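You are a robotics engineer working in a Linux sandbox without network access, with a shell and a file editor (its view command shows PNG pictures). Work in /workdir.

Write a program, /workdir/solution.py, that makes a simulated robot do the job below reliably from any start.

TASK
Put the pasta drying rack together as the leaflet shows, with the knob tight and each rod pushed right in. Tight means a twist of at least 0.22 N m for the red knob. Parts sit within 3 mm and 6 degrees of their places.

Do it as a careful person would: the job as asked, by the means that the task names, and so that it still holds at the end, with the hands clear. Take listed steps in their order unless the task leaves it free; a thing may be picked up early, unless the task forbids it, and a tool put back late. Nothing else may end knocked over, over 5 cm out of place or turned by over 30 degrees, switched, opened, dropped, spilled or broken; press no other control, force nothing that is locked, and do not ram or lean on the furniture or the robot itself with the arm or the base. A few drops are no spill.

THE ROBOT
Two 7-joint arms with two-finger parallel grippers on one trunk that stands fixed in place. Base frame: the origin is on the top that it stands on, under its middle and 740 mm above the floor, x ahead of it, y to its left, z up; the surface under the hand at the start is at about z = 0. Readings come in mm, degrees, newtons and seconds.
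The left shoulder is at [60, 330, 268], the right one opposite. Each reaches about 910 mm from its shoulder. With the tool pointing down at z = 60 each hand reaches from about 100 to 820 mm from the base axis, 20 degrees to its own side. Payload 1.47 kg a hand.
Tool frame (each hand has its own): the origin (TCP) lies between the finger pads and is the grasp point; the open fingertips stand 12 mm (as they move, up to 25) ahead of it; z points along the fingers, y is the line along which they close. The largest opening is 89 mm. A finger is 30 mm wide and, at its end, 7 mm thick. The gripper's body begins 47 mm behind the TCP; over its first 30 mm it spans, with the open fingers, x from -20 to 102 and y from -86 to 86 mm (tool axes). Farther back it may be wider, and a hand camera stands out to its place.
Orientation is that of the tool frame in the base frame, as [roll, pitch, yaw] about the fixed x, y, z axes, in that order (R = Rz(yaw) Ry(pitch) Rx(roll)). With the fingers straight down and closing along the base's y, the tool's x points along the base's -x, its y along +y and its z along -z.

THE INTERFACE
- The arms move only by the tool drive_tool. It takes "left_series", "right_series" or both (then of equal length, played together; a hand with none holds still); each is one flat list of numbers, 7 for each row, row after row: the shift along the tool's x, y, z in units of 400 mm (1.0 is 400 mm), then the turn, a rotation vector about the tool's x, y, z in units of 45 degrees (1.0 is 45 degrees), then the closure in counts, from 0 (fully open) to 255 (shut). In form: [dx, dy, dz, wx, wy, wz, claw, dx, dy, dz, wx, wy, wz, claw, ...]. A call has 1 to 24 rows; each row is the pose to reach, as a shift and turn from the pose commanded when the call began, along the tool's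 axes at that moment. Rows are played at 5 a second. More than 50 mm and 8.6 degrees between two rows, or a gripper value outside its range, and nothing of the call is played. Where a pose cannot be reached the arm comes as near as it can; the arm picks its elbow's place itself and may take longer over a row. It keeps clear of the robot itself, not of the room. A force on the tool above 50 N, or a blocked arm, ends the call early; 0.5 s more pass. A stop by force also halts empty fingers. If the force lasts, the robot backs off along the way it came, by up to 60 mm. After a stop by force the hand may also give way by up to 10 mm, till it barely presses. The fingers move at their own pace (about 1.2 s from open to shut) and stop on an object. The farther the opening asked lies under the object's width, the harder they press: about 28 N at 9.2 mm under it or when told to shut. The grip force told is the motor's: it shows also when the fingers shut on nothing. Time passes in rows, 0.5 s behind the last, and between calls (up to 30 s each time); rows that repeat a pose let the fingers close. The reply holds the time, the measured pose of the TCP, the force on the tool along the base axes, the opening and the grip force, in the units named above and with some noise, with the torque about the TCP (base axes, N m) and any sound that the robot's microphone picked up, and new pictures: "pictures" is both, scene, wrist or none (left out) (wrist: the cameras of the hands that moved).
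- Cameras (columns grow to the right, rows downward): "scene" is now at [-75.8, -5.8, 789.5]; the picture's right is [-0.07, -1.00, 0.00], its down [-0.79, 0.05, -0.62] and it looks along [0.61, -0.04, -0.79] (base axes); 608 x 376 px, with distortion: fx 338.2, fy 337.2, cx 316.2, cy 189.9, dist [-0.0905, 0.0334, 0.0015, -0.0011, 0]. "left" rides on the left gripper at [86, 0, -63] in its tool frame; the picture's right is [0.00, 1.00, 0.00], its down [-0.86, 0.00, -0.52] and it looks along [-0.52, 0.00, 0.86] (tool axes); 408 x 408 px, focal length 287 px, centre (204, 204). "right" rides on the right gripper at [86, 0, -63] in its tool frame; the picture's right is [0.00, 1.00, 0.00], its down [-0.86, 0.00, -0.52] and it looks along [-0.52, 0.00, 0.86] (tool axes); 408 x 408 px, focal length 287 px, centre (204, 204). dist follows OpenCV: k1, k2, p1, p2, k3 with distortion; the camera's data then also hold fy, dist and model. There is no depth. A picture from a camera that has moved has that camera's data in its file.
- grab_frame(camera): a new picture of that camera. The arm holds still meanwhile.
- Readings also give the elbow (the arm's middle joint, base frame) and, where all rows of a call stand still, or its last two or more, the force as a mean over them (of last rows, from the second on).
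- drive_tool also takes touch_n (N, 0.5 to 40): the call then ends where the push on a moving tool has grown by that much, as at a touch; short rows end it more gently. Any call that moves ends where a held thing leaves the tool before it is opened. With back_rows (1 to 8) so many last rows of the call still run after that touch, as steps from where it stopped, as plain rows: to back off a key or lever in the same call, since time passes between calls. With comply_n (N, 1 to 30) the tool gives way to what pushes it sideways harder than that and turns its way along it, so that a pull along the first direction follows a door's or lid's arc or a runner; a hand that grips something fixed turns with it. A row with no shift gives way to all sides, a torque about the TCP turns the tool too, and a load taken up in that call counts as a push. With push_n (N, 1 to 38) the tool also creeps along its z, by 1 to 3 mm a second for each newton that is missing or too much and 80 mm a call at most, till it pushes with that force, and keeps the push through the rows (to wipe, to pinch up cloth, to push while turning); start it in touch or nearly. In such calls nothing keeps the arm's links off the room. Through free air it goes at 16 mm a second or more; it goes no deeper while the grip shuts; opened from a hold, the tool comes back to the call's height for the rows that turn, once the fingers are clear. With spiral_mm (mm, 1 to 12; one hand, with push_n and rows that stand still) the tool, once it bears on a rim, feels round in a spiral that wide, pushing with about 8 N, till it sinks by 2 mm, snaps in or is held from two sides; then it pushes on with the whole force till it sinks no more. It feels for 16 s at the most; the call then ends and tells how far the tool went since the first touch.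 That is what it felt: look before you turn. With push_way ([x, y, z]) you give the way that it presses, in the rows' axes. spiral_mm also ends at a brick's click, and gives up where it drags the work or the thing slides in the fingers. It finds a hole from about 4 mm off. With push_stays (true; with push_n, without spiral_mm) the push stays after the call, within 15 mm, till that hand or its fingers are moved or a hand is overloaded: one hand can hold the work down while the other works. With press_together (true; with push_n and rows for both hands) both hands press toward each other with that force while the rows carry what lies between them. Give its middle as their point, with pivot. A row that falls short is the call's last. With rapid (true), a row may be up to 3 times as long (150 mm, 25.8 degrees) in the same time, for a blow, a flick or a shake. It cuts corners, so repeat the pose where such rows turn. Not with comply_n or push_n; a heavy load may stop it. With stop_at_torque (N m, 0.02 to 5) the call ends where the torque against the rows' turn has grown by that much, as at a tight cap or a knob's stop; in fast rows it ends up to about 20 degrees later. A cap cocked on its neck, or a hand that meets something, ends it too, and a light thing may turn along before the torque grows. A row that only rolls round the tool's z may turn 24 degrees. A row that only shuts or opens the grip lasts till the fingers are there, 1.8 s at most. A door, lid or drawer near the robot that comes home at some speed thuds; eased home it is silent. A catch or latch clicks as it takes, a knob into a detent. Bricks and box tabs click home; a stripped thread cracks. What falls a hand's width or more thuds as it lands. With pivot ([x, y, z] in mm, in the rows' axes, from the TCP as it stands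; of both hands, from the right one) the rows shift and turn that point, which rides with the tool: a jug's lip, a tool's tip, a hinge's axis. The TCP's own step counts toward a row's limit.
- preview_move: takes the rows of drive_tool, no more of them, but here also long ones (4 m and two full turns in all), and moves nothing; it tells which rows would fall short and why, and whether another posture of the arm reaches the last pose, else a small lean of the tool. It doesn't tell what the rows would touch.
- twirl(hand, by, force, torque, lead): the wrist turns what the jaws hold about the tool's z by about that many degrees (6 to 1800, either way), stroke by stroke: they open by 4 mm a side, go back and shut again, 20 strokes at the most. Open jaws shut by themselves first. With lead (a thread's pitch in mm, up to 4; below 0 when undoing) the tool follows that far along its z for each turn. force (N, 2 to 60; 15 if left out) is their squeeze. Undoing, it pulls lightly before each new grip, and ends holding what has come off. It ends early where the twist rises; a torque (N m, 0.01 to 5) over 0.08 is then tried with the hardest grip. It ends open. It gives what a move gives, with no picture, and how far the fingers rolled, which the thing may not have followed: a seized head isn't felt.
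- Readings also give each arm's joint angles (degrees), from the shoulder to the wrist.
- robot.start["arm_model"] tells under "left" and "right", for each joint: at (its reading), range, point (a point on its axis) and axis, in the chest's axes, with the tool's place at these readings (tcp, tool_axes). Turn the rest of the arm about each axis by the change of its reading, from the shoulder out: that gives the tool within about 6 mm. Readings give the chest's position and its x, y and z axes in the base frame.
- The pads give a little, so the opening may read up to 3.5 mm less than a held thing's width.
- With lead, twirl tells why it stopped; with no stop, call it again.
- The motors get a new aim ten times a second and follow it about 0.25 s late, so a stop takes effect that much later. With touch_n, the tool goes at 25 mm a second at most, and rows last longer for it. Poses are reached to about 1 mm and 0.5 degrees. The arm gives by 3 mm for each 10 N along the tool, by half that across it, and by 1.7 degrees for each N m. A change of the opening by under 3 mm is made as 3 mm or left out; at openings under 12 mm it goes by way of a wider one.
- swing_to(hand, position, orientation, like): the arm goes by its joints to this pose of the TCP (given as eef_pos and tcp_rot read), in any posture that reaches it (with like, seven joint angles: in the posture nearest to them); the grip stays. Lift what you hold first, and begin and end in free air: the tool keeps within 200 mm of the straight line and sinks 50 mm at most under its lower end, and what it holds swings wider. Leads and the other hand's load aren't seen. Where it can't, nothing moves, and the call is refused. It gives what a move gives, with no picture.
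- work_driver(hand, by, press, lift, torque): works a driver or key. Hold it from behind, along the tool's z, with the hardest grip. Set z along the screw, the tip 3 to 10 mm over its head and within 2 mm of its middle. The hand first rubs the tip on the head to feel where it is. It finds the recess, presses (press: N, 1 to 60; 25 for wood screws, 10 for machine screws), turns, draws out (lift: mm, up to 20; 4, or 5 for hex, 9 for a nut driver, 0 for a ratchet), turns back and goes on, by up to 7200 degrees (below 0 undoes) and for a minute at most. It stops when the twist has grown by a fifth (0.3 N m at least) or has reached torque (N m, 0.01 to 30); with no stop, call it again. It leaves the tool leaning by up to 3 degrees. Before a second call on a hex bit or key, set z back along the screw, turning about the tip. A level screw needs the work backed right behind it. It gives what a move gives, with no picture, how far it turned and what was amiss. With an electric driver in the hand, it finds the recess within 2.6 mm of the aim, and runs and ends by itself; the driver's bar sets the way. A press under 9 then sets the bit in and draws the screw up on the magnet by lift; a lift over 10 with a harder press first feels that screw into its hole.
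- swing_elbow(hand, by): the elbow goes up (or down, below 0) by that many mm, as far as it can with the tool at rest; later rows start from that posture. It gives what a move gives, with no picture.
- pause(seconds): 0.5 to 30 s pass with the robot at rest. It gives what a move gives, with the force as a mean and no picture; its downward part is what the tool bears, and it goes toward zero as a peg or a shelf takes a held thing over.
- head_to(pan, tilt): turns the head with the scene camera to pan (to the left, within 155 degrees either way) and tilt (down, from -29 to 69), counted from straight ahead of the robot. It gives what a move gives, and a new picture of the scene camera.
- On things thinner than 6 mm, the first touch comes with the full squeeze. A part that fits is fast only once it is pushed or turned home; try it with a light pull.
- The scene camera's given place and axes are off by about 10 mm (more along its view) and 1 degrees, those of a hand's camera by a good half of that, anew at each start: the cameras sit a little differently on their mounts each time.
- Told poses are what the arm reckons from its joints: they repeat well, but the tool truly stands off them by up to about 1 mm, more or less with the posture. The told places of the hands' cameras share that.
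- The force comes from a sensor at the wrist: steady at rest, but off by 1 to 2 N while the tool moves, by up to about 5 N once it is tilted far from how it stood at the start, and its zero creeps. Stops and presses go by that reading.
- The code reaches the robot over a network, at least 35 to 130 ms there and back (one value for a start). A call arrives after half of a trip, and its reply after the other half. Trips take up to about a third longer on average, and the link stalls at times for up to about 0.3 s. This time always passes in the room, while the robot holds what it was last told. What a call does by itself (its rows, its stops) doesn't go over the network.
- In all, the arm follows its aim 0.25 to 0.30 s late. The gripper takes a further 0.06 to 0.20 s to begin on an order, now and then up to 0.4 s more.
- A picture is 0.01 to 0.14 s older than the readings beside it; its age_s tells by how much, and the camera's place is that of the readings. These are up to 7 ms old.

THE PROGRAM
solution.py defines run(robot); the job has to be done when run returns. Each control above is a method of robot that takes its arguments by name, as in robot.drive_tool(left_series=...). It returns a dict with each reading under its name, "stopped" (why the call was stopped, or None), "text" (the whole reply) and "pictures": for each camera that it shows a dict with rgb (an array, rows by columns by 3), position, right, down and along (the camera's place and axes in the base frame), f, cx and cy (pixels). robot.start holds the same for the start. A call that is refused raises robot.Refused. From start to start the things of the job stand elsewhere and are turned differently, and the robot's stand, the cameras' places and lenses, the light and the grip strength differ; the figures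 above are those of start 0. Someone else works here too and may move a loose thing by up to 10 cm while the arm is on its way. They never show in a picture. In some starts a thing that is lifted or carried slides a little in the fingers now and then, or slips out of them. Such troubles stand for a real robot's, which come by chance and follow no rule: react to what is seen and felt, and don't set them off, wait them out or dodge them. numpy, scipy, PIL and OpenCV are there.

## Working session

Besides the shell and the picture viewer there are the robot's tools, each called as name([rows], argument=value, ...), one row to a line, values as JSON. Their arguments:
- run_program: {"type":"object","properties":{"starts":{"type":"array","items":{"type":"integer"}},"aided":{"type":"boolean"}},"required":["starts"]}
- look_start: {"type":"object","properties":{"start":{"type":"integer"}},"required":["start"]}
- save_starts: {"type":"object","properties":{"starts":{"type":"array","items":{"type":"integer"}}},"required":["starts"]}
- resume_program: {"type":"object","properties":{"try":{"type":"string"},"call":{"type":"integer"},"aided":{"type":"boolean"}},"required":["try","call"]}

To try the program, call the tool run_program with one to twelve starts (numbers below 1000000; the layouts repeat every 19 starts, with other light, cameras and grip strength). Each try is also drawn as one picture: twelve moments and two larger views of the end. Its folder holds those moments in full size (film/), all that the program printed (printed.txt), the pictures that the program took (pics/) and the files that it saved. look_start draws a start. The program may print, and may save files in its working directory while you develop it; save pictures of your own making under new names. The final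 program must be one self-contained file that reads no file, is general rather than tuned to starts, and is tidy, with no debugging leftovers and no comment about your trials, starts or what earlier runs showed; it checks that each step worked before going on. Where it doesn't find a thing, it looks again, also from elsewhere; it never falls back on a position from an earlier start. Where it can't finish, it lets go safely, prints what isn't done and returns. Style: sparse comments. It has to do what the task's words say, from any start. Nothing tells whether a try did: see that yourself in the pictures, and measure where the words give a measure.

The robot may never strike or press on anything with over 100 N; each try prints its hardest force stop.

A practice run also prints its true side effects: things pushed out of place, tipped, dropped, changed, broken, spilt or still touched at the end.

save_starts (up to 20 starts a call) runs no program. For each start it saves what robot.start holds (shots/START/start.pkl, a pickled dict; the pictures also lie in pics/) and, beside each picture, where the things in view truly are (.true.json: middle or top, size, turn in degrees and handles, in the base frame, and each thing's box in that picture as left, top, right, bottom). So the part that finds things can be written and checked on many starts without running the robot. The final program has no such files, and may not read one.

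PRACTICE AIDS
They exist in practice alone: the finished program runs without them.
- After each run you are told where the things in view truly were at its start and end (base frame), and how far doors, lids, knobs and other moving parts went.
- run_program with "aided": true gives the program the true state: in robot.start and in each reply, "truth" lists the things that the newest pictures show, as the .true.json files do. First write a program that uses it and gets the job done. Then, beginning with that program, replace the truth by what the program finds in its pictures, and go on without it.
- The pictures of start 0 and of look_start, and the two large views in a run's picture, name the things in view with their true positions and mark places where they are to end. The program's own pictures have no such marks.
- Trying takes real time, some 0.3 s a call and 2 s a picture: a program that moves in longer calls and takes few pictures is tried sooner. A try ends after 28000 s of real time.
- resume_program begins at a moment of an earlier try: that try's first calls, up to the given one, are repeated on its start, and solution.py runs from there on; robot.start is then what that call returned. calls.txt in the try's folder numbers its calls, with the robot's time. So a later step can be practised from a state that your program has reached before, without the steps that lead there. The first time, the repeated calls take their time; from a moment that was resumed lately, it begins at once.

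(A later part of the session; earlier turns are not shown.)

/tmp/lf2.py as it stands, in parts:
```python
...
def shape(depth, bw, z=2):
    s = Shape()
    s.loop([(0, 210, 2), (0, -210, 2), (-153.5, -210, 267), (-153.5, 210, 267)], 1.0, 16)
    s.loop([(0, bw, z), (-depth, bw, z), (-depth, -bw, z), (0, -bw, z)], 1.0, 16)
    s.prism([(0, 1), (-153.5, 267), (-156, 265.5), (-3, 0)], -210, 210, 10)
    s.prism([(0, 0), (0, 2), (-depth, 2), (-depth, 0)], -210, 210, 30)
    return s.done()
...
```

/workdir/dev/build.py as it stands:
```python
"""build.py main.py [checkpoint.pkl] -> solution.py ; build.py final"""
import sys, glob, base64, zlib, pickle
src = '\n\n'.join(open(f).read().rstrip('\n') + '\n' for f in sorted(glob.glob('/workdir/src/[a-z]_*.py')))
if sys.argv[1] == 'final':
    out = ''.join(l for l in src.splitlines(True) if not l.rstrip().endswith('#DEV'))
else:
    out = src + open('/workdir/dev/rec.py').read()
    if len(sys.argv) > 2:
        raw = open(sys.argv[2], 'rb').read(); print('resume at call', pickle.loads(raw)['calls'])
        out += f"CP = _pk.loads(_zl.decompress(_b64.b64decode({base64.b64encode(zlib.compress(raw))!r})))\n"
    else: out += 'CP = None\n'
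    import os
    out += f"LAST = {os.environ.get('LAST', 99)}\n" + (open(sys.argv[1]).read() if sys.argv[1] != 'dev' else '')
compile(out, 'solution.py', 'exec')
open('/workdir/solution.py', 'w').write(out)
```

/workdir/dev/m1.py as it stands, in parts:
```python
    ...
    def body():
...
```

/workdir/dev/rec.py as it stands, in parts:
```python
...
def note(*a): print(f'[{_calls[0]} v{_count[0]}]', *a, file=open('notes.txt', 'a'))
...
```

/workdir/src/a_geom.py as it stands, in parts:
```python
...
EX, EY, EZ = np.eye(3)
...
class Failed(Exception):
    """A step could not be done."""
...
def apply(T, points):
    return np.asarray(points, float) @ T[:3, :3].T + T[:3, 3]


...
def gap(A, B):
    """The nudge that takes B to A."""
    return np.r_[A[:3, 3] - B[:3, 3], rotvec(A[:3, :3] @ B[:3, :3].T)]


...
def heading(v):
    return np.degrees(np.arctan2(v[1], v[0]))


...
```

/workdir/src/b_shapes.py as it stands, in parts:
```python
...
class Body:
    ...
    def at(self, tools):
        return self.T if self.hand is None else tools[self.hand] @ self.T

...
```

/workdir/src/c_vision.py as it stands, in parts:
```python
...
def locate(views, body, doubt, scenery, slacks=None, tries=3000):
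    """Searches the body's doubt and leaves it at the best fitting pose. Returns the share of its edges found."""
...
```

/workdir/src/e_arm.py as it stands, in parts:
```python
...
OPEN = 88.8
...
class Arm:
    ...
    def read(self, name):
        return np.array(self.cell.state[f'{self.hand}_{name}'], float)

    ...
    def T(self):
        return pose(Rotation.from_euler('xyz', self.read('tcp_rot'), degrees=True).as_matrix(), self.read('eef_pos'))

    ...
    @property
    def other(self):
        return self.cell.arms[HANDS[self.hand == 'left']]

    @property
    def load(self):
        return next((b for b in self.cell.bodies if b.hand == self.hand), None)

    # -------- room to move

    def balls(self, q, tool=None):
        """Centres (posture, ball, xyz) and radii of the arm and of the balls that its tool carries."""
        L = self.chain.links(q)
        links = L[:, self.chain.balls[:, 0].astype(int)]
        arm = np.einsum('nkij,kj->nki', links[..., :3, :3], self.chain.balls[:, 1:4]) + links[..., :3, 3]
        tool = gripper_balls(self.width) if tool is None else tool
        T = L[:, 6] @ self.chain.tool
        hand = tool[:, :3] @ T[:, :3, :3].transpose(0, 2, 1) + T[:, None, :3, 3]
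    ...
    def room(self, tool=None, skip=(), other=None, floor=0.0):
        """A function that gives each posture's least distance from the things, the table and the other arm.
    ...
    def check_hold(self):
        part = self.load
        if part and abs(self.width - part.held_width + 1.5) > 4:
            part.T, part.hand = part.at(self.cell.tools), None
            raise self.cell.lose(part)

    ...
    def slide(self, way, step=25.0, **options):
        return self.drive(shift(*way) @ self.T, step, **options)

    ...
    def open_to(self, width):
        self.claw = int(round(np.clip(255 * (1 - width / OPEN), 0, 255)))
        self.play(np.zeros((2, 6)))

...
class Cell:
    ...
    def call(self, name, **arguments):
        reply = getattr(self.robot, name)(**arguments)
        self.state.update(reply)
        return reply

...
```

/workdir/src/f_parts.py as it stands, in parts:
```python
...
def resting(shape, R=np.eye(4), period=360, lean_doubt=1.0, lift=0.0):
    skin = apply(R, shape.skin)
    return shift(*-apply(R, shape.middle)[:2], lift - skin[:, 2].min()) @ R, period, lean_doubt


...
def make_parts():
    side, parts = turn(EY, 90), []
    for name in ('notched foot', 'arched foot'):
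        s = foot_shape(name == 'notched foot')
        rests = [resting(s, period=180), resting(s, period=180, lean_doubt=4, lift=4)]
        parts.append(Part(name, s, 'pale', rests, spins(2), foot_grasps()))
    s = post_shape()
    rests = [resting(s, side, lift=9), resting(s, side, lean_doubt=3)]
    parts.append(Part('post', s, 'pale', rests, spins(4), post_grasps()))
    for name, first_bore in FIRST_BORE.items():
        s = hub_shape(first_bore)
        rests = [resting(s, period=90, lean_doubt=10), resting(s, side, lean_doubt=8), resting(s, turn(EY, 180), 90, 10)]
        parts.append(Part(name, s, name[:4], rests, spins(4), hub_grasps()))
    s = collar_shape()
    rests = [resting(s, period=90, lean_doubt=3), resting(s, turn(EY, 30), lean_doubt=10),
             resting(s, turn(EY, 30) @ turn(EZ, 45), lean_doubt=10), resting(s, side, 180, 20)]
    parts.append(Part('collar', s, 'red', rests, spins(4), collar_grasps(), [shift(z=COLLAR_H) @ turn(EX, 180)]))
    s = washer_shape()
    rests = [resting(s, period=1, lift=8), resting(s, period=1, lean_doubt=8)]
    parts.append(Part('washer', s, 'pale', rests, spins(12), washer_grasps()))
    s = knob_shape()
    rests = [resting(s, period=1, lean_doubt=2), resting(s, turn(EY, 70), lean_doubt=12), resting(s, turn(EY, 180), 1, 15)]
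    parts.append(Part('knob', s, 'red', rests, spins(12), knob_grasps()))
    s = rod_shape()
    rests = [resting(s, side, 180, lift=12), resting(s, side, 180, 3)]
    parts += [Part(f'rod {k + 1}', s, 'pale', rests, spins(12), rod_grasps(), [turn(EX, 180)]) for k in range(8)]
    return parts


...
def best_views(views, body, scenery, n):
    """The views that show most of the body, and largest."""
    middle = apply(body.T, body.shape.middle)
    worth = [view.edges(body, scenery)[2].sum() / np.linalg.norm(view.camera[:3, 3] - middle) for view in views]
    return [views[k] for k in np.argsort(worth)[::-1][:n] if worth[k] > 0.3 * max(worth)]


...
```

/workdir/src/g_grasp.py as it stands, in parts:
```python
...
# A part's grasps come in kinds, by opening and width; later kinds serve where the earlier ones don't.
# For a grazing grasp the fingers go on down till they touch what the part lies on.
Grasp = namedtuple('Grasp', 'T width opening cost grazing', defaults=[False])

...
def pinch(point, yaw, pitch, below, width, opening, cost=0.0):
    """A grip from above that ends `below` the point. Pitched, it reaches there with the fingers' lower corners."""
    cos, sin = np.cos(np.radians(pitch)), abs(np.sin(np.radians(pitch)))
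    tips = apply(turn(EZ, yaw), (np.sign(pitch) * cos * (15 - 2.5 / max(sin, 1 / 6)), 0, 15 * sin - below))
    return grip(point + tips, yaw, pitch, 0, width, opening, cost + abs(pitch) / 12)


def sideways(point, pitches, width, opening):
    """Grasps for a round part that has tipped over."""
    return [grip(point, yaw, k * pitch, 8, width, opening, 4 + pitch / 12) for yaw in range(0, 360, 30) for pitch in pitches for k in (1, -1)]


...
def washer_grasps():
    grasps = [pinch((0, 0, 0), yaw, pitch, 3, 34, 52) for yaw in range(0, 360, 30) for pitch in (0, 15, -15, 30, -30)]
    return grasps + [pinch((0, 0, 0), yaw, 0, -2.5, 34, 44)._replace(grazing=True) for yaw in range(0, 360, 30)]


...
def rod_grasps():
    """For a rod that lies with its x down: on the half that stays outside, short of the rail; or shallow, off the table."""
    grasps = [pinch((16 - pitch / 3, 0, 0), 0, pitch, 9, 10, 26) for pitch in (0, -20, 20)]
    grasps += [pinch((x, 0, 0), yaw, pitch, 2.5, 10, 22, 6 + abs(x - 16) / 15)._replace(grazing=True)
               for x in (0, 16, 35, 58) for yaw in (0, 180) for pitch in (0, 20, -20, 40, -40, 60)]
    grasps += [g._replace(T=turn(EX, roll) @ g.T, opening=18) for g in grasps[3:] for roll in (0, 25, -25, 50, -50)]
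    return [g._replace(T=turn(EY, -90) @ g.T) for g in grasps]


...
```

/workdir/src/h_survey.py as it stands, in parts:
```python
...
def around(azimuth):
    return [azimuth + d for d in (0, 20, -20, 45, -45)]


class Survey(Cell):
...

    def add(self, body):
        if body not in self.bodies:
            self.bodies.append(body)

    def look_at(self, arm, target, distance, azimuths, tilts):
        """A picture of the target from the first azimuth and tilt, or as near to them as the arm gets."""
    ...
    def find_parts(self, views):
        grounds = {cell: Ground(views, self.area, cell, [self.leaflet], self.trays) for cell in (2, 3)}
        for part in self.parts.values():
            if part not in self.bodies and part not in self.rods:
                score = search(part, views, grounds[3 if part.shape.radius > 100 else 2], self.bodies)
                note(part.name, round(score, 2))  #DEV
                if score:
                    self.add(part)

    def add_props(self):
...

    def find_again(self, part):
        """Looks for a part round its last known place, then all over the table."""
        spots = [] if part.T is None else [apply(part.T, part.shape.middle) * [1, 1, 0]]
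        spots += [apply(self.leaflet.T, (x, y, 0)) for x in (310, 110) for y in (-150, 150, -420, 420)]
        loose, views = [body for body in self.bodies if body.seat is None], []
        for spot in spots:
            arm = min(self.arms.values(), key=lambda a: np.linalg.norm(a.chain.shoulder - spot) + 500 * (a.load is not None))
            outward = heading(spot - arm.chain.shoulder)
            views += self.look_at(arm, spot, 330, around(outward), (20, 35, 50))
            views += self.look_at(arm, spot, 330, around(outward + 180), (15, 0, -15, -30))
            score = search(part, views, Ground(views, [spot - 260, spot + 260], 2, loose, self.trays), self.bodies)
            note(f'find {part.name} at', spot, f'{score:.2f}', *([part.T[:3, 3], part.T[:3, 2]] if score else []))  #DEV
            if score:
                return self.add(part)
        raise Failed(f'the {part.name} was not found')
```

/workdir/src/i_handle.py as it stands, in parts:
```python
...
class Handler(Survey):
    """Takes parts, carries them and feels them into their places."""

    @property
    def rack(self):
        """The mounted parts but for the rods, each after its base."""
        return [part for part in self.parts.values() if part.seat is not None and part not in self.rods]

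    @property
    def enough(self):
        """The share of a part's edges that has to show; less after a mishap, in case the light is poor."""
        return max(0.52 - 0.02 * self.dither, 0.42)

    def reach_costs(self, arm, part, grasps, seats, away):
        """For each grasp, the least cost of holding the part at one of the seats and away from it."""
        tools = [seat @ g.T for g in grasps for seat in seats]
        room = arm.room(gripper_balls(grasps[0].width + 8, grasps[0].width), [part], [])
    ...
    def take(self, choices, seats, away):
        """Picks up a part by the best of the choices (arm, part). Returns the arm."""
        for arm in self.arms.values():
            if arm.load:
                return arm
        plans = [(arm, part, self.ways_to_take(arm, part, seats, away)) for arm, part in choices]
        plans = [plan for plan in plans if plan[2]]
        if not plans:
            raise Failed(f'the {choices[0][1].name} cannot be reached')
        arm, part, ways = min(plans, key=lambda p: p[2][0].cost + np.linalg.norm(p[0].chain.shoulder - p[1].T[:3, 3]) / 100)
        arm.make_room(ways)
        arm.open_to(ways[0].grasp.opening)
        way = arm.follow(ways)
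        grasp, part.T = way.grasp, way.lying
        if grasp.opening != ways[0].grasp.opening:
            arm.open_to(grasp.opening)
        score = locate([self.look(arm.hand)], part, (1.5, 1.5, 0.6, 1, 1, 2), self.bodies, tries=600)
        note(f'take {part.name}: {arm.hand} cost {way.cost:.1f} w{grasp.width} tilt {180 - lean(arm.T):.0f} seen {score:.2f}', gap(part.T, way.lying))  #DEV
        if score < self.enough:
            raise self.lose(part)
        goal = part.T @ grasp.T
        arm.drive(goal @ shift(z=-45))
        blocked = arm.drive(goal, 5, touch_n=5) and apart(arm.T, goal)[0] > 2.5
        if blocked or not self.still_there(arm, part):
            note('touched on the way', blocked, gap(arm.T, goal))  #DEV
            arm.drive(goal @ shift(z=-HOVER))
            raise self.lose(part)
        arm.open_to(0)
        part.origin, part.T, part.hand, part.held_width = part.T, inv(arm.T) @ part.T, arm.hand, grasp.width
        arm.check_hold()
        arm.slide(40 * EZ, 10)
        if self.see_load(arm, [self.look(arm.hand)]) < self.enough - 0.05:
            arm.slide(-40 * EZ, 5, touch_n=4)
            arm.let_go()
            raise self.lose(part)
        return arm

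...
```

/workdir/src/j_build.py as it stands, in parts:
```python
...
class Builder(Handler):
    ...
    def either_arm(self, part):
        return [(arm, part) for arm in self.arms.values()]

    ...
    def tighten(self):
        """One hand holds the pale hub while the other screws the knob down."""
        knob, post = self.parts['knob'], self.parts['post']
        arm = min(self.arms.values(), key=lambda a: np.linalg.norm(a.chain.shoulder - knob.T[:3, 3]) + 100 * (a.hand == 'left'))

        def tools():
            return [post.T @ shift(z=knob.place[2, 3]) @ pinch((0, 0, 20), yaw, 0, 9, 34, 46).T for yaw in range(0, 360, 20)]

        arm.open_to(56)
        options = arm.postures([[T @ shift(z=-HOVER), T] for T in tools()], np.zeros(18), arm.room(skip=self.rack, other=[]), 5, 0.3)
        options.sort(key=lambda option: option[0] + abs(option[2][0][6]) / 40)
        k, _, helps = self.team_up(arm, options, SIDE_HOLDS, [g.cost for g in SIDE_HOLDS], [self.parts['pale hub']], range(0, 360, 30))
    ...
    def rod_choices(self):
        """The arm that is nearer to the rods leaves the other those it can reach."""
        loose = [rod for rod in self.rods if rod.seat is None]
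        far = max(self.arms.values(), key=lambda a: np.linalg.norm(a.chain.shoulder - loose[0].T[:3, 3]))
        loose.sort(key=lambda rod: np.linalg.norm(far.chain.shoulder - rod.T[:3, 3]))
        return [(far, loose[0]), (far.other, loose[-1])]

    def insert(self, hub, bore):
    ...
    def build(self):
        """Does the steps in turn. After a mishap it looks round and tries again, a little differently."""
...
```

```bash
cd /workdir; python3 - <<'E'
p='src/g_grasp.py'; s=open(p).read()
s=s.replace("""    return grasps + [pinch((0, 0, 0), yaw, 0, -2.5, 34, 44)._replace(grazing=True) for yaw in range(0, 360, 30)]
""","""    return grasps + [grazing((0, 0, 1), yaw, pitch, -1, 34, 44) for yaw in range(0, 360, 30) for pitch in (0, 20, -20, 40)]
""")
s=s.replace("""    grasps += [pinch((x, 0, 0), yaw, pitch, 2.5, 10, 22, 6 + abs(x - 16) / 15)._replace(grazing=True)
""","""    grasps += [grazing((x, 0, 0), yaw, pitch, 2.5, 10, 22, abs(x - 16) / 15)
""")
s=s.replace("""def sideways(point""","""def grazing(point, yaw, pitch, below, width, opening, cost=0.0):
    \"\"\"A pinch for a thin part that has fallen: the fingers go on down till they touch what it lies on.\"\"\"
    return pinch(point, yaw, pitch, below, width, opening, cost + 6)._replace(grazing=True)


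def sideways(point""")
s=s.replace("""# For a grazing grasp the fingers go on down till they touch what the part lies on.
""","")
s=s.replace("""    \"\"\"For a rod that lies with its x down: on the half that stays outside, short of the rail; or shallow, off the table.\"\"\"""",
"""    \"\"\"For a rod that lies with its x down: on the half that stays outside, short of the rail, or wherever there is room.\"\"\"""")
open(p,'w').write(s)

p='src/i_handle.py'; s=open(p).read()
s=s.replace("""        \"\"\"Picks up a part by the best of the choices (arm, part). Returns the arm.\"\"\"""","""        \"\"\"Picks up a part by the best of the choices (arm, part), a fallen part first. Returns the arm.\"\"\"""")
s=s.replace("""        arm, part, ways = min(plans, key=lambda p: p[2][0].cost + np.linalg.norm(p[0].chain.shoulder - p[1].T[:3, 3]) / 100)
""","""        arm, part, ways = min(plans, key=lambda p: (p[1].origin is None, p[2][0].cost + p[0].distance(p[1]) / 100))
""")
s=s.replace("""        arm.open_to(0)
        part.origin, part.T""","""        if grasp.grazing:
            arm.slide(-5 * EZ, 1, touch_n=3)
            note(' grazed', bool(self.state['stopped']), gap(arm.T, goal))  #DEV
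        arm.open_to(0)
        part.origin, part.T""")
open(p,'w').write(s)

p='src/e_arm.py'; s=open(p).read()
s=s.replace("""    # -------- room to move
""","""    def distance(self, body):
        return np.linalg.norm(body.T[:3, 3] - self.chain.shoulder)

    # -------- room to move
""")
open(p,'w').write(s)

p='src/j_build.py'; s=open(p).read()
s=s.replace("key=lambda a: np.linalg.norm(a.chain.shoulder - knob.T[:3, 3]) + 100","key=lambda a: a.distance(knob) + 100")
s=s.replace("""        \"\"\"The arm that is nearer to the rods leaves the other those it can reach.\"\"\"
        loose = [rod for rod in self.rods if rod.seat is None]
        far = max(self.arms.values(), key=lambda a: np.linalg.norm(a.chain.shoulder - loose[0].T[:3, 3]))
        loose.sort(key=lambda rod: np.linalg.norm(far.chain.shoulder - rod.T[:3, 3]))
        return [(far, loose[0]), (far.other, loose[-1])]
""","""        \"\"\"The arm that is nearer to the rods leaves the other those it can reach. Either may take one that has fallen.\"\"\"
        loose = [rod for rod in self.rods if rod.seat is None]
        far = max(self.arms.values(), key=lambda a: a.distance(loose[0]))
        loose.sort(key=far.distance)
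        fallen = [choice for rod in loose if rod.origin is not None for choice in self.either_arm(rod)]
        return list(dict.fromkeys([(far, loose[0]), (far.other, loose[-1]), *fallen]))
""")
open(p,'w').write(s)

p='src/f_parts.py'; s=open(p).read()
s=s.replace("""    rests = [resting(s, side, 180, lift=12), resting(s, side, 180, 3)]
""","""    rests = [resting(s, side, 180, lean_doubt, lift) for lean_doubt, lift in ((1, 12), (3, 0), (7, 8), (8, 22))]
""")
s=s.replace("""        rests = [resting(s, period=180), resting(s, period=180, lean_doubt=4, lift=4)]
""","""        rests = [resting(s, period=180, lean_doubt=lean_doubt, lift=lift) for lean_doubt, lift in ((1, 0), (4, 4), (8, 16))]
""")
s=s.replace("""    rests = [resting(s, side, lift=9), resting(s, side, lean_doubt=3)]
""","""    rests = [resting(s, side, lift=9), resting(s, side, lean_doubt=3), resting(s, side, lean_doubt=8, lift=14)]
""")
open(p,'w').write(s)

p='src/h_survey.py'; s=open(p).read()
s=s.replace("""            arm = min(self.arms.values(), key=lambda a: np.linalg.norm(a.chain.shoulder - spot) + 500 * (a.load is not None))
            outward""","""            arm = self.eye_for(spot)
            outward""")
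s=s.replace("""            if score:
                return self.add(part)
        raise Failed(f'the {part.name} was not found')""","""            if score and self.look_closely(part, views):
                return self.add(part)
        raise Failed(f'the {part.name} was not found')""")
s=s.replace("""    def find_again(self, part):""","""    def eye_for(self, spot):
        return min(self.arms.values(), key=lambda a: np.linalg.norm(a.chain.shoulder - spot) + 500 * (a.load is not None))

    def look_closely(self, part, views):
        \"\"\"Adds two views from across the part's length, which tell its height and tilt. Returns whether it is there.\"\"\"
        middle, across, others = apply(part.T, part.shape.middle), heading(part.T[:3, 2]) + 90, [b for b in self.bodies if b is not part]
        self.add(part)
        for azimuth in (across, across + 180):
            views += self.look_at(self.eye_for(middle), middle, 260, around(azimuth), (35, 20, 50))
        self.bodies.remove(part)
        near, rough = best_views(views, part, others, 4), part.T
        score = locate(near, part, (4, 4, 5, 5, 5, 5), others, [(0.7, 0.12)] * len(near))
        note(f' closely {score:.2f}', gap(part.T, rough))  #DEV
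        return score > self.enough

    def find_again(self, part):""")
s=s.replace("""    def add(self, body):""","""    @property
    def enough(self):
        \"\"\"The share of a part's edges that has to show; less after a mishap, in case the light is poor.\"\"\"
        return max(0.52 - 0.02 * self.dither, 0.42)

    def add(self, body):""")
open(p,'w').write(s)
p='src/i_handle.py'; s=open(p).read()
s=s.replace("""    @property
    def enough(self):
        \"\"\"The share of a part's edges that has to show; less after a mishap, in case the light is poor.\"\"\"
        return max(0.52 - 0.02 * self.dither, 0.42)

""","")
open(p,'w').write(s)
E
grep -n "find_again" src/*.py; grep -n "def heading" -A4 src/a_geom.py
```

```text
src/h_survey.py:181:    def find_again(self, part):
src/i_handle.py:256:            self.find_again(foot)
src/i_handle.py:275:                return self.find_again(part)
75:def heading(v):
76-    return np.degrees(np.arctan2(v[1], v[0]))
77-
78-
79-def lean(T):
```

```bash
cd /workdir; python3 - <<'E'
p='src/h_survey.py'; s=open(p).read()
s=s.replace("""        self.add(part)
        for azimuth in (across, across + 180):""","""        for azimuth in (across, across + 180):""")
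s=s.replace("""        self.bodies.remove(part)
        near, rough""","""        near, rough""")
open(p,'w').write(s)
p='dev/rec.py'; s=open(p).read()
s+='''
# drop test: lets go of a carried part at a random moment
_act = Arm.act; _drop = {}
def _drop_act(self, name, **k):
    part = self.load
    if DROP and part:
        rng = _drop.setdefault('rng', np.random.default_rng(int(abs(self.cell.robot.start['left_eef_pos'][0]) * 1000) + int(_t0)))
        if part.name not in _drop: _drop[part.name] = int(rng.integers(2, 8)) if rng.uniform() < DROP * (0.7 if 'foot' in part.name else 1) else -1
        _drop[part.name] -= 1
        if _drop[part.name] == 0:
            note('DROPPING', part.name, 'from', part.at(self.cell.tools)[:3, 3])
            for claw in (int(255 * max(1 - (self.width + 12) / OPEN, 0)), 255):
                self.cell.call('drive_tool', **{f'{self.hand}_series': [0, 0, 0, 0, 0, 0, claw] * 2})
            self.check_hold()
    return _act(self, name, **k)
Arm.act = _drop_act
'''
open(p,'w').write(s)
p='dev/build.py'; s=open(p).read()
s=s.replace("""    out += f"LAST = {os.environ.get('LAST', 99)}\\n\"""","""    out += f"DROP = {os.environ.get('DROP', 0)}\\nLAST = {os.environ.get('LAST', 99)}\\n\"""")
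open(p,'w').write(s)
E
cd dev; export OMP_NUM_THREADS=1; (python3 t_fall.py washer 15 | tail -1) & python3 dry.py 3 | tail -5; wait; cat dry.py | head -50
```

```text
washer {np.int64(1): '8/15'}
3 left 0 calls 371 swing 7197 cpu 85 rss 136 site [481.39  37.64] 138
"""kinematic dry run with stubbed vision: dry.py layouts..."""
from lib import *
import lib, inspect as _i, traceback
VERB = os.environ.get("V"); lib._pk = pickle
class Dry:
    class Refused(Exception): pass
    def __init__(s, job): s.job = job; s.n = 0; s.swing = 0
    def setq(s, arm, q):
        T = arm.chain.tcp(q)[0]; st = s.job.state
        st[f'{arm.hand}_joint angles'] = list(q); st[f'{arm.hand}_eef_pos'] = T[:3, 3]; st[f'{arm.hand}_tcp_rot'] = Rotation.from_matrix(T[:3, :3]).as_euler('xyz', degrees=True)
    def swing_to(s, hand, position, orientation, like):
        s.n += 1; arm = s.job.arms[hand]; s.swing += np.abs(arm.q - like).max(); s.setq(arm, np.array(like)); return {'stopped': None}
    def drive_tool(s, touch_n=None, **k):
        s.n += 1; fr = {f.function: f.frame.f_locals for f in _i.stack(0)}; stopped = None
        for hand, arm in s.job.arms.items():
            if f'{hand}_series' not in k: continue
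            rows = np.reshape(k[f'{hand}_series'], (-1, 7)); T0, q = arm.T, arm.q
            assert len(rows) <= 24
            d = np.diff(np.r_[np.zeros((1, 7)), rows], axis=0); assert np.linalg.norm(d[:, :3], axis=1).max() * 400 <= 50 and np.linalg.norm(d[:, 3:6], axis=1).max() * 45 <= 8.6
            if touch_n and 'slide_both' in fr: rows = rows[:int(len(rows) * 0.45)]; stopped = 'touch'
            elif touch_n == 4 and 'insert' in fr and 'sinks' in fr: rows = rows[:int(len(rows) * 0.55)]; stopped = 'touch'
            elif touch_n == 3 and 'put_down' in fr: rows = rows[:int(len(rows) * 0.67)]; stopped = 'touch'
            for r in rows:
                q, ok = arm.chain.solve(T0 @ nudge(np.eye(4), np.r_[r[:3] * 400, r[3:6] * 45]), q); q = q[0]
                if not ok[0]: print('   short in', list(fr)[3:8]); break
            s.setq(arm, q); w = OPEN * (1 - rows[-1, 6] / 255)
            if rows[-1, 6] == 255:
                w = fr['take']['grasp'].width if 'take' in fr and 'goal' in fr['take'] else fr['take_hold']['hold'].width if 'hold' in fr.get('take_hold', {}) else 0 if 'press_home' in fr else arm.width
            s.job.state[f'{hand}_width'] = w
        return {'stopped': stopped}
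    def twirl(s, **k): return {'stopped': 'rose to the torque'}
lib.locate = lambda *a, **k: 0.8
lib.fit = lambda views, doubts, *a, **k: {b: Support(0.8, 50) for b in doubts}
lib.support = lambda *a: Support(0.8, 50)
import types
Cell.look = lambda self, hand: types.SimpleNamespace(camera=np.eye(4))
lib.hunt = lambda views, body, *a, **k: [body.T]
KEEP = ('take', ' watch', 'site') if not os.environ.get('ALL') else ('',)
lib.note = lambda *a: print('  ', *a) if VERB and a[0].startswith(KEEP) else None
def begin(job, name):
    if VERB: print('==', name, job.robot.n, f'{time.process_time():.0f}')
    job.now = name
    if not job.dither:
        lib._calls[0] = job.robot.n; os.makedirs(f'/tmp/dry/start{job.layout}', exist_ok=True); os.chdir(f'/tmp/dry/start{job.layout}'); lib.checkpoint(job, f'{len(job.done):02d}')
def mishap_note(job):
    e = sys.exc_info()[1]; print('   MISHAP', job.now, repr(e), ' < '.join(f.name for f in traceback.extract_tb(e.__traceback__)[::-1]), flush=True)
lib.begin, lib.mishap_note = begin, mishap_note
Builder.find_again = lambda self, part: self.add(part)
def dry(i, step=1):
    job = job_from(f'/workdir/dev/cache/start{i}/cp_01.pkl' if step == 1 else f'/tmp/dry/start{i}/cp_{step:02d}.pkl'); job.robot = Dry(job); job.layout = i
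```

```bash
cd /workdir/dev; export OMP_NUM_THREADS=1; python3 t_fall.py washer 15 v | tail -16; cd ..; DROP=0.3 python3 dev/build.py dev
```

```text
36 7 rest 1 [427.  62.   0.] from rack [ 9. 73.] -170 lean 0 0 [] 0.4s
37 7 rest 1 [437.  51.   0.] from rack [64. 11.] -111 lean 0 0 [] 0.5s
33 7 rest 1 [372. -85.   0.] from rack [-76.  47.] -173 lean 0 23 11.0 g7.7 0.7s
30 7 rest 1 [503. -70.  10.] from rack [-124. -168.] 179 lean 0 372 10.8 g6.0 4.5s
36 7 rest 1 [532.  83.   0.] from rack [95.  9.] -170 lean 0 0 [] 0.5s
31 7 rest 1 [459.   7.   0.] from rack [-35.  -9.] -43 lean 0 0 [] 0.5s
36 7 rest 1 [688. -47.   0.] from rack [ 104. -194.] -170 lean 0 143 10.1 g7.7 1.9s
37 7 rest 1 [381.  37.   0.] from rack [94. 61.] -111 lean 0 261 10.2 g7.7 2.4s
37 7 rest 1 [ 402. -193.   10.] from rack [-83. 209.] -111 lean 0 366 10.0 g6.0 4.1s
33 7 rest 1 [ 520. -160.    0.] from rack [ -16. -107.] -173 lean 0 0 [] 0.7s
36 7 rest 1 [ 581. -115.    0.] from rack [ -18. -161.] -170 lean 0 62 10.1 g6.0 1.4s
30 7 rest 1 [425.  53.   0.] from rack [-92. -25.] 179 lean 0 0 [] 0.9s
30 7 rest 1 [393. -47.  10.] from rack [-186.  -74.] 179 lean 0 378 10.4 g6.0 5.0s
37 7 rest 1 [428.  -3.   0.] from rack [33. 56.] -111 lean 0 0 [] 0.4s
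31 7 rest 1 [ 555. -177.   10.] from rack [ -99. -207.] -43 lean 0 48 6.1 g2.5 1.2s
washer {np.int64(1): '8/15'}
```

run_program(starts=[38,39,40,41,42,43,44,45,46], aided=true)

```text
start 38: the program ran to its end; ended at 1506 s after 744 calls; force stops 0; side effects: none; picture: runs/037_start38/film.png
truly, at the start (base frame, mm): notched foot middle [548.0, 57.0, 12.0], turned -29.0 degrees; arched foot middle [388.0, -280.0, 22.0], turned 90.0 degrees; rack post middle [464.0, -261.0, 35.0], turned -180.0 degrees; pale hub middle [553.0, -450.0, 26.0], turned -148.0 degrees; drying rod middle [648.0, 327.0, 27.0], turned -3.0 degrees; drying rod middle [611.0, 329.0, 27.0], turned -3.0 degrees; drying rod middle [573.0, 331.0, 27.0], turned -3.0 degrees; drying rod middle [535.0, 332.0, 27.0], turned -3.0 degrees; red collar middle [639.0, -407.0, 18.0], turned -35.0 degrees; dark hub middle [553.0, -275.0, 29.0], turned 90.0 degrees; drying rod middle [497.0, 334.0, 27.0], turned -3.0 degrees; drying rod middle [459.0, 336.0, 27.0], turned -3.0 degrees; drying rod middle [421.0, 337.0, 27.0], turned -3.0 degrees; drying rod middle [383.0, 339.0, 27.0], turned -3.0 degrees; brass washer middle [638.0, -320.0, 19.0], turned 90.0 degrees; red knob middle [644.0, -267.0, 26.0], turned 100.0 degrees
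truly, at the end (base frame, mm): notched foot middle [483.0, 35.0, 12.0], turned -47.0 degrees; arched foot middle [483.0, 35.0, 12.0], turned -137.0 degrees; rack post middle [483.0, 35.0, 135.0], turned 43.0 degrees; pale hub middle [483.0, 35.0, 180.0], turned -136.0 degrees; drying rod middle [546.0, 99.0, 172.0], turned -52.0 degrees; drying rod middle [419.0, -29.0, 171.0], turned -42.0 degrees; drying rod middle [420.0, 100.0, 172.0], turned -134.0 degrees; drying rod middle [548.0, -27.0, 172.0], turned -134.0 degrees; red collar middle [483.0, 35.0, 207.0], turned 44.0 degrees; dark hub middle [483.0, 35.0, 234.0], turned 135.0 degrees; drying rod middle [486.0, 125.0, 225.0], turned -175.0 degrees; drying rod middle [483.0, -55.0, 225.0], turned 2.0 degrees; drying rod middle [393.0, 38.0, 225.0], turned -90.0 degrees; drying rod middle [573.0, 34.0, 225.0], turned -92.0 degrees; brass washer middle [483.0, 35.0, 254.0], turned 103.0 degrees; red knob middle [483.0, 35.0, 271.0], turned 113.0 degrees
The rack is together, with the knob tight and all eight rods pushed in.

start 39: the program ran to its end; ended at 1659 s after 841 calls; force stops 2, the hardest at 50 N; side effects: none; picture: runs/037_start39/film.png
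truly, at the start (base frame, mm): notched foot middle [556.0, 123.0, 12.0], turned 179.0 degrees; arched foot middle [388.0, -280.0, 22.0], turned 90.0 degrees; rack post middle [464.0, -261.0, 35.0], turned -180.0 degrees; pale hub middle [539.0, -394.0, 29.0], turned -5.0 degrees; drying rod middle [660.0, 313.0, 27.0], turned 2.0 degrees; drying rod middle [622.0, 312.0, 27.0], turned 2.0 degrees; drying rod middle [584.0, 310.0, 27.0], turned 2.0 degrees; drying rod middle [546.0, 309.0, 27.0], turned 2.0 degrees; red collar middle [490.0, -86.0, 18.0], turned -114.0 degrees; dark hub middle [553.0, -275.0, 29.0], turned 90.0 degrees; drying rod middle [508.0, 307.0, 27.0], turned 2.0 degrees; drying rod middle [470.0, 306.0, 27.0], turned 2.0 degrees; drying rod middle [432.0, 305.0, 27.0], turned 2.0 degrees; drying rod middle [394.0, 303.0, 27.0], turned 2.0 degrees; brass washer middle [638.0, -320.0, 19.0], turned 90.0 degrees; red knob middle [659.0, -193.0, 26.0], turned 0.0 degrees
truly, at the end (base frame, mm): notched foot middle [485.0, 34.0, 12.0], turned 141.0 degrees; arched foot middle [485.0, 34.0, 12.0], turned -129.0 degrees; rack post middle [485.0, 34.0, 135.0], turned 140.0 degrees; pale hub middle [485.0, 34.0, 180.0], turned 52.0 degrees; drying rod middle [541.0, 104.0, 172.0], turned 149.0 degrees; drying rod middle [430.0, -38.0, 171.0], turned -34.0 degrees; drying rod middle [415.0, 91.0, 172.0], turned -127.0 degrees; drying rod middle [554.0, -23.0, 172.0], turned -130.0 degrees; red collar middle [485.0, 34.0, 207.0], turned -128.0 degrees; dark hub middle [485.0, 34.0, 234.0], turned 142.0 degrees; drying rod middle [476.0, 123.0, 225.0], turned 8.0 degrees; drying rod middle [496.0, -55.0, 227.0], turned 8.0 degrees; drying rod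 middle [396.0, 24.0, 225.0], turned -81.0 degrees; drying rod middle [574.0, 42.0, 226.0], turned -92.0 degrees; brass washer middle [485.0, 34.0, 254.0], turned 84.0 degrees; red knob middle [485.0, 34.0, 271.0], turned -10.0 degrees
The rack is together, with the knob tight and all eight rods pushed in.

start 40: the program ran to its end; ended at 1653 s after 876 calls; force stops 0; side effects: none; picture: runs/037_start40/film.png
truly, at the start (base frame, mm): notched foot middle [548.0, 68.0, 12.0], turned -8.0 degrees; arched foot middle [388.0, -280.0, 22.0], turned 90.0 degrees; rack post middle [464.0, -261.0, 35.0], turned -180.0 degrees; pale hub middle [553.0, -385.0, 29.0], turned 90.0 degrees; drying rod middle [654.0, 342.0, 27.0], turned 7.0 degrees; drying rod middle [616.0, 338.0, 27.0], turned 7.0 degrees; drying rod middle [578.0, 333.0, 27.0], turned 7.0 degrees; drying rod middle [541.0, 329.0, 27.0], turned 7.0 degrees; red collar middle [656.0, -388.0, 18.0], turned 136.0 degrees; dark hub middle [553.0, -275.0, 29.0], turned 90.0 degrees; drying rod middle [503.0, 324.0, 27.0], turned 7.0 degrees; drying rod middle [465.0, 320.0, 27.0], turned 7.0 degrees; drying rod middle [427.0, 315.0, 27.0], turned 7.0 degrees; drying rod middle [390.0, 311.0, 27.0], turned 7.0 degrees; brass washer middle [638.0, -320.0, 19.0], turned 90.0 degrees; red knob middle [663.0, -199.0, 26.0], turned -129.0 degrees
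truly, at the end (base frame, mm): notched foot middle [490.0, 46.0, 12.0], turned -47.0 degrees; arched foot middle [490.0, 46.0, 12.0], turned -137.0 degrees; rack post middle [490.0, 45.0, 135.0], turned 43.0 degrees; pale hub middle [490.0, 45.0, 180.0], turned -139.0 degrees; drying rod middle [428.0, 111.0, 171.0], turned -134.0 degrees; drying rod middle [549.0, -22.0, 172.0], turned 50.0 degrees; drying rod middle [424.0, -16.0, 172.0], turned -45.0 degrees; drying rod middle [556.0, 106.0, 171.0], turned 136.0 degrees; red collar middle [490.0, 45.0, 207.0], turned 131.0 degrees; dark hub middle [490.0, 45.0, 234.0], turned 131.0 degrees; drying rod middle [498.0, 135.0, 225.0], turned -177.0 degrees; drying rod middle [483.0, -44.0, 225.0], turned -5.0 degrees; drying rod middle [401.0, 52.0, 225.0], turned -87.0 degrees; drying rod middle [580.0, 38.0, 225.0], turned -103.0 degrees; brass washer middle [490.0, 45.0, 254.0], turned 132.0 degrees; red knob middle [490.0, 45.0, 271.0], turned -151.0 degrees
The rack is together, with the knob tight and all eight rods pushed in.

start 41: the program ran to its end; ended at 294 s after 146 calls; force stops 0; side effects: none; picture: runs/037_start41/film.png
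truly, at the start (base frame, mm): notched foot middle [485.0, 21.0, 12.0], turned 163.0 degrees; arched foot middle [388.0, -280.0, 22.0], turned 90.0 degrees; rack post middle [464.0, -261.0, 35.0], turned -180.0 degrees; pale hub middle [570.0, -401.0, 29.0], turned 85.0 degrees; drying rod middle [645.0, 297.0, 27.0], turned 2.0 degrees; drying rod middle [607.0, 296.0, 27.0], turned 2.0 degrees; drying rod middle [569.0, 295.0, 27.0], turned 2.0 degrees; drying rod middle [531.0, 293.0, 27.0], turned 2.0 degrees; red collar middle [390.0, -102.0, 18.0], turned -63.0 degrees; dark hub middle [553.0, -275.0, 29.0], turned 90.0 degrees; drying rod middle [493.0, 292.0, 27.0], turned 2.0 degrees; drying rod middle [455.0, 291.0, 27.0], turned 2.0 degrees; drying rod middle [417.0, 290.0, 27.0], turned 2.0 degrees; drying rod middle [379.0, 288.0, 27.0], turned 2.0 degrees; brass washer middle [638.0, -320.0, 19.0], turned 90.0 degrees; red knob middle [660.0, -198.0, 26.0], turned -36.0 degrees
truly, at the end (base frame, mm): notched foot middle [480.0, 37.0, 12.0], turned 51.0 degrees; arched foot middle [481.0, 37.0, 12.0], turned -39.0 degrees; rack post middle [627.0, -25.0, 19.0], turned 141.0 degrees; pale hub middle [570.0, -401.0, 29.0], turned 85.0 degrees; drying rod middle [645.0, 297.0, 27.0], turned 2.0 degrees; drying rod middle [607.0, 296.0, 27.0], turned 2.0 degrees; drying rod middle [569.0, 295.0, 27.0], turned 2.0 degrees; drying rod middle [531.0, 293.0, 27.0], turned 2.0 degrees; red collar middle [390.0, -102.0, 18.0], turned -63.0 degrees; dark hub middle [553.0, -275.0, 29.0], turned 90.0 degrees; drying rod middle [493.0, 292.0, 27.0], turned 2.0 degrees; drying rod middle [455.0, 291.0, 27.0], turned 2.0 degrees; drying rod middle [417.0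, 290.0, 27.0], turned 2.0 degrees; drying rod middle [379.0, 288.0, 27.0], turned 2.0 degrees; brass washer middle [638.0, -320.0, 19.0], turned 90.0 degrees; red knob middle [660.0, -198.0, 26.0], turned -36.0 degrees
Stopped, because the post cannot be reached. Not done: fitting the post, fitting the pale hub, fitting the collar, fitting the dark hub, fitting the washer, fitting the knob, tightening the knob, finding the bores, putting in rod 1, putting in rod 2, putting in rod 3, putting in rod 4, putting in rod 5, putting in rod 6, putting in rod 7, putting in rod 8, making sure that all rods are right in.

start 42: the program ran to its end; ended at 1400 s after 727 calls; force stops 0; side effects: none; picture: runs/037_start42/film.png
truly, at the start (base frame, mm): notched foot middle [518.0, -67.0, 12.0], turned 143.0 degrees; arched foot middle [388.0, -380.0, 22.0], turned 90.0 degrees; rack post middle [464.0, -361.0, 35.0], turned -180.0 degrees; pale hub middle [583.0, -546.0, 27.0], turned 100.0 degrees; drying rod middle [632.0, 209.0, 27.0], turned -2.0 degrees; drying rod middle [594.0, 211.0, 27.0], turned -2.0 degrees; drying rod middle [556.0, 212.0, 27.0], turned -2.0 degrees; drying rod middle [518.0, 213.0, 27.0], turned -2.0 degrees; red collar middle [524.0, -188.0, 18.0], turned 87.0 degrees; dark hub middle [553.0, -375.0, 29.0], turned 90.0 degrees; drying rod middle [480.0, 214.0, 27.0], turned -2.0 degrees; drying rod middle [442.0, 216.0, 27.0], turned -2.0 degrees; drying rod middle [404.0, 217.0, 27.0], turned -2.0 degrees; drying rod middle [366.0, 218.0, 27.0], turned -2.0 degrees; brass washer middle [638.0, -420.0, 19.0], turned 90.0 degrees; red knob middle [633.0, -295.0, 26.0], turned -48.0 degrees
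truly, at the end (base frame, mm): notched foot middle [473.0, -40.0, 12.0], turned 134.0 degrees; arched foot middle [473.0, -40.0, 12.0], turned 45.0 degrees; rack post middle [473.0, -40.0, 135.0], turned 134.0 degrees; pale hub middle [473.0, -40.0, 180.0], turned -134.0 degrees; drying rod middle [406.0, 21.0, 172.0], turned -124.0 degrees; drying rod middle [538.0, -101.0, 172.0], turned -133.0 degrees; drying rod middle [411.0, -106.0, 172.0], turned 137.0 degrees; drying rod middle [534.0, 25.0, 172.0], turned -51.0 degrees; red collar middle [473.0, -40.0, 207.0], turned 136.0 degrees; dark hub middle [473.0, -40.0, 234.0], turned 136.0 degrees; drying rod middle [383.0, -41.0, 225.0], turned -87.0 degrees; drying rod middle [562.0, -38.0, 225.0], turned -89.0 degrees; drying rod middle [471.0, -130.0, 225.0], turned -1.0 degrees; drying rod middle [471.0, 49.0, 226.0], turned -171.0 degrees; brass washer middle [473.0, -40.0, 254.0], turned 136.0 degrees; red knob middle [473.0, -40.0, 271.0], turned -5.0 degrees
The rack is together, with the knob tight and all eight rods pushed in.

start 43: the program ran to its end; ended at 1868 s after 849 calls; force stops 0; side effects: none; picture: runs/037_start43/film.png
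truly, at the start (base frame, mm): notched foot middle [562.0, 13.0, 12.0], turned -14.0 degrees; arched foot middle [388.0, -280.0, 22.0], turned 90.0 degrees; rack post middle [464.0, -261.0, 35.0], turned -180.0 degrees; pale hub middle [580.0, -431.0, 29.0], turned 29.0 degrees; drying rod middle [645.0, 265.0, 27.0], turned 4.0 degrees; drying rod middle [607.0, 262.0, 27.0], turned 4.0 degrees; drying rod middle [569.0, 259.0, 27.0], turned 4.0 degrees; drying rod middle [532.0, 256.0, 27.0], turned 4.0 degrees; red collar middle [537.0, -130.0, 18.0], turned 155.0 degrees; dark hub middle [553.0, -275.0, 29.0], turned 90.0 degrees; drying rod middle [494.0, 253.0, 27.0], turned 4.0 degrees; drying rod middle [456.0, 251.0, 27.0], turned 4.0 degrees; drying rod middle [418.0, 248.0, 27.0], turned 4.0 degrees; drying rod middle [380.0, 245.0, 27.0], turned 4.0 degrees; brass washer middle [638.0, -320.0, 19.0], turned 90.0 degrees; red knob middle [651.0, -240.0, 26.0], turned -31.0 degrees
truly, at the end (base frame, mm): notched foot middle [481.0, 22.0, 12.0], turned -42.0 degrees; arched foot middle [481.0, 22.0, 12.0], turned -132.0 degrees; rack post middle [481.0, 22.0, 135.0], turned 138.0 degrees; pale hub middle [481.0, 23.0, 180.0], turned 138.0 degrees; drying rod middle [416.0, 84.0, 172.0], turned -131.0 degrees; drying rod middle [548.0, -39.0, 171.0], turned -134.0 degrees; drying rod middle [422.0, -45.0, 172.0], turned -33.0 degrees; drying rod middle [470.0, -142.0, 15.0], turned -47.0 degrees; red collar middle [481.0, 23.0, 207.0], turned -132.0 degrees; dark hub middle [481.0, 22.0, 234.0], turned 138.0 degrees; drying rod middle [540.0, 90.0, 172.0], turned -49.0 degrees; drying rod middle [478.0, 112.0, 225.0], turned -170.0 degrees; drying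 rod middle [485.0, -67.0, 226.0], turned 10.0 degrees; drying rod middle [392.0, 15.0, 226.0], turned -83.0 degrees; brass washer middle [482.0, 22.0, 254.0], turned 138.0 degrees; red knob middle [481.0, 22.0, 271.0], turned -8.0 degrees
Stopped, because the rod 3 cannot be reached. Not done: putting in rod 8, making sure that all rods are right in.

start 44: the program ran to its end; ended at 1641 s after 871 calls; force stops 0; side effects: pr rod8 on the floor; picture: runs/037_start44/film.png
truly, at the start (base frame, mm): notched foot middle [481.0, 16.0, 12.0], turned 34.0 degrees; arched foot middle [388.0, -280.0, 22.0], turned 90.0 degrees; rack post middle [464.0, -261.0, 35.0], turned -180.0 degrees; pale hub middle [553.0, -385.0, 29.0], turned 90.0 degrees; drying rod middle [633.0, 328.0, 27.0], turned 1.0 degrees; drying rod middle [595.0, 328.0, 27.0], turned 1.0 degrees; drying rod middle [557.0, 327.0, 27.0], turned 1.0 degrees; drying rod middle [519.0, 326.0, 27.0], turned 1.0 degrees; red collar middle [633.0, -90.0, 18.0], turned -114.0 degrees; dark hub middle [553.0, -275.0, 29.0], turned 90.0 degrees; drying rod middle [481.0, 325.0, 27.0], turned 1.0 degrees; drying rod middle [443.0, 325.0, 27.0], turned 1.0 degrees; drying rod middle [405.0, 324.0, 27.0], turned 1.0 degrees; drying rod middle [367.0, 323.0, 27.0], turned 1.0 degrees; brass washer middle [638.0, -320.0, 19.0], turned 90.0 degrees; red knob middle [667.0, -259.0, 26.0], turned -95.0 degrees
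truly, at the end (base frame, mm): notched foot middle [481.0, 36.0, 12.0], turned 43.0 degrees; arched foot middle [481.0, 36.0, 12.0], turned 134.0 degrees; rack post middle [481.0, 36.0, 135.0], turned 132.0 degrees; pale hub middle [481.0, 36.0, 180.0], turned 134.0 degrees; drying rod middle [544.0, 99.0, 171.0], turned -47.0 degrees; drying rod middle [418.0, -29.0, 171.0], turned -41.0 degrees; drying rod middle [418.0, 99.0, 172.0], turned 43.0 degrees; drying rod middle [545.0, -27.0, 172.0], turned -135.0 degrees; red collar middle [481.0, 36.0, 207.0], turned -136.0 degrees; dark hub middle [481.0, 36.0, 234.0], turned 134.0 degrees; drying rod middle [485.0, 125.0, 225.0], turned -175.0 degrees; drying rod middle [480.0, -54.0, 225.0], turned 7.0 degrees; drying rod middle [391.0, 38.0, 225.0], turned -89.0 degrees; brass washer middle [481.0, 36.0, 254.0], turned 133.0 degrees; red knob middle [481.0, 36.0, 271.0], turned -143.0 degrees; rod board middle [498.0, 366.0, 14.0], turned 91.0 degrees
Stopped, because the rod 8 cannot be reached. Not done: putting in rod 8, making sure that all rods are right in.

start 45: the program ran to its end; ended at 1546 s after 743 calls; force stops 0; side effects: none; picture: runs/037_start45/film.png
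truly, at the start (base frame, mm): notched foot middle [449.0, 36.0, 12.0], turned 137.0 degrees; arched foot middle [389.0, -284.0, 22.0], turned 91.0 degrees; rack post middle [464.0, -265.0, 35.0], turned -179.0 degrees; pale hub middle [555.0, -388.0, 29.0], turned 91.0 degrees; drying rod middle [642.0, 316.0, 27.0], turned 0.0 degrees; drying rod middle [604.0, 316.0, 27.0], turned 0.0 degrees; drying rod middle [566.0, 316.0, 27.0], turned 0.0 degrees; drying rod middle [528.0, 316.0, 27.0], turned 0.0 degrees; red collar middle [669.0, -420.0, 18.0], turned 137.0 degrees; dark hub middle [554.0, -278.0, 29.0], turned 91.0 degrees; drying rod middle [490.0, 316.0, 27.0], turned 0.0 degrees; drying rod middle [452.0, 316.0, 27.0], turned 0.0 degrees; drying rod middle [414.0, 316.0, 27.0], turned 0.0 degrees; drying rod middle [376.0, 316.0, 27.0], turned 0.0 degrees; brass washer middle [639.0, -322.0, 19.0], turned 91.0 degrees; red knob middle [638.0, -232.0, 26.0], turned 91.0 degrees
truly, at the end (base frame, mm): notched foot middle [485.0, 34.0, 12.0], turned 133.0 degrees; arched foot middle [485.0, 34.0, 12.0], turned -136.0 degrees; rack post middle [485.0, 34.0, 135.0], turned 132.0 degrees; pale hub middle [485.0, 34.0, 180.0], turned 132.0 degrees; drying rod middle [552.0, 94.0, 172.0], turned -40.0 degrees; drying rod middle [417.0, -25.0, 172.0], turned -47.0 degrees; drying rod middle [426.0, 101.0, 172.0], turned -136.0 degrees; drying rod middle [546.0, -32.0, 172.0], turned -138.0 degrees; red collar middle [485.0, 34.0, 207.0], turned 132.0 degrees; dark hub middle [485.0, 34.0, 234.0], turned 132.0 degrees; drying rod middle [396.0, 40.0, 225.0], turned -91.0 degrees; drying rod middle [575.0, 28.0, 225.0], turned -103.0 degrees; drying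 rod middle [337.0, 324.0, 5.0], turned 0.0 degrees; drying rod middle [480.0, -55.0, 225.0], turned -2.0 degrees; brass washer middle [485.0, 34.0, 254.0], turned 41.0 degrees; red knob middle [485.0, 34.0, 271.0], turned 40.0 degrees
Stopped, because the rod 7 cannot be reached. Not done: putting in rod 8, making sure that all rods are right in.

start 46: the program ran to its end; ended at 1824 s after 812 calls; force stops 0; side effects: pr rod2 on the floor; picture: runs/037_start46/film.png
truly, at the start (base frame, mm): notched foot middle [574.0, -59.0, 12.0], turned -7.0 degrees; arched foot middle [388.0, -380.0, 22.0], turned 90.0 degrees; rack post middle [464.0, -361.0, 35.0], turned -180.0 degrees; pale hub middle [556.0, -544.0, 27.0], turned 138.0 degrees; drying rod middle [642.0, 168.0, 27.0], turned 2.0 degrees; drying rod middle [604.0, 167.0, 27.0], turned 2.0 degrees; drying rod middle [566.0, 165.0, 27.0], turned 2.0 degrees; drying rod middle [528.0, 164.0, 27.0], turned 2.0 degrees; red collar middle [557.0, -210.0, 18.0], turned -154.0 degrees; dark hub middle [553.0, -375.0, 29.0], turned 90.0 degrees; drying rod middle [490.0, 163.0, 27.0], turned 2.0 degrees; drying rod middle [453.0, 161.0, 27.0], turned 2.0 degrees; drying rod middle [415.0, 160.0, 27.0], turned 2.0 degrees; drying rod middle [377.0, 159.0, 27.0], turned 2.0 degrees; brass washer middle [638.0, -420.0, 19.0], turned 90.0 degrees; red knob middle [667.0, -360.0, 26.0], turned 147.0 degrees
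truly, at the end (base frame, mm): notched foot middle [526.0, -75.0, 12.0], turned 42.0 degrees; arched foot middle [526.0, -75.0, 12.0], turned 133.0 degrees; rack post middle [526.0, -75.0, 135.0], turned 132.0 degrees; pale hub middle [526.0, -75.0, 180.0], turned -136.0 degrees; drying rod middle [464.0, -9.0, 171.0], turned -135.0 degrees; drying rod middle [461.0, -138.0, 172.0], turned -43.0 degrees; drying rod middle [591.0, -12.0, 171.0], turned -54.0 degrees; red collar middle [526.0, -74.0, 207.0], turned -137.0 degrees; dark hub middle [526.0, -74.0, 234.0], turned 133.0 degrees; drying rod middle [436.0, -71.0, 226.0], turned 90.0 degrees; drying rod middle [615.0, -79.0, 225.0], turned -95.0 degrees; drying rod middle [522.0, -165.0, 225.0], turned 177.0 degrees; drying rod middle [588.0, -140.0, 172.0], turned 51.0 degrees; brass washer middle [526.0, -75.0, 254.0], turned 131.0 degrees; red knob middle [526.0, -75.0, 271.0], turned 132.0 degrees
Stopped, because the rod 2 cannot be reached. Not done: putting in rod 8, making sure that all rods are right in.
```

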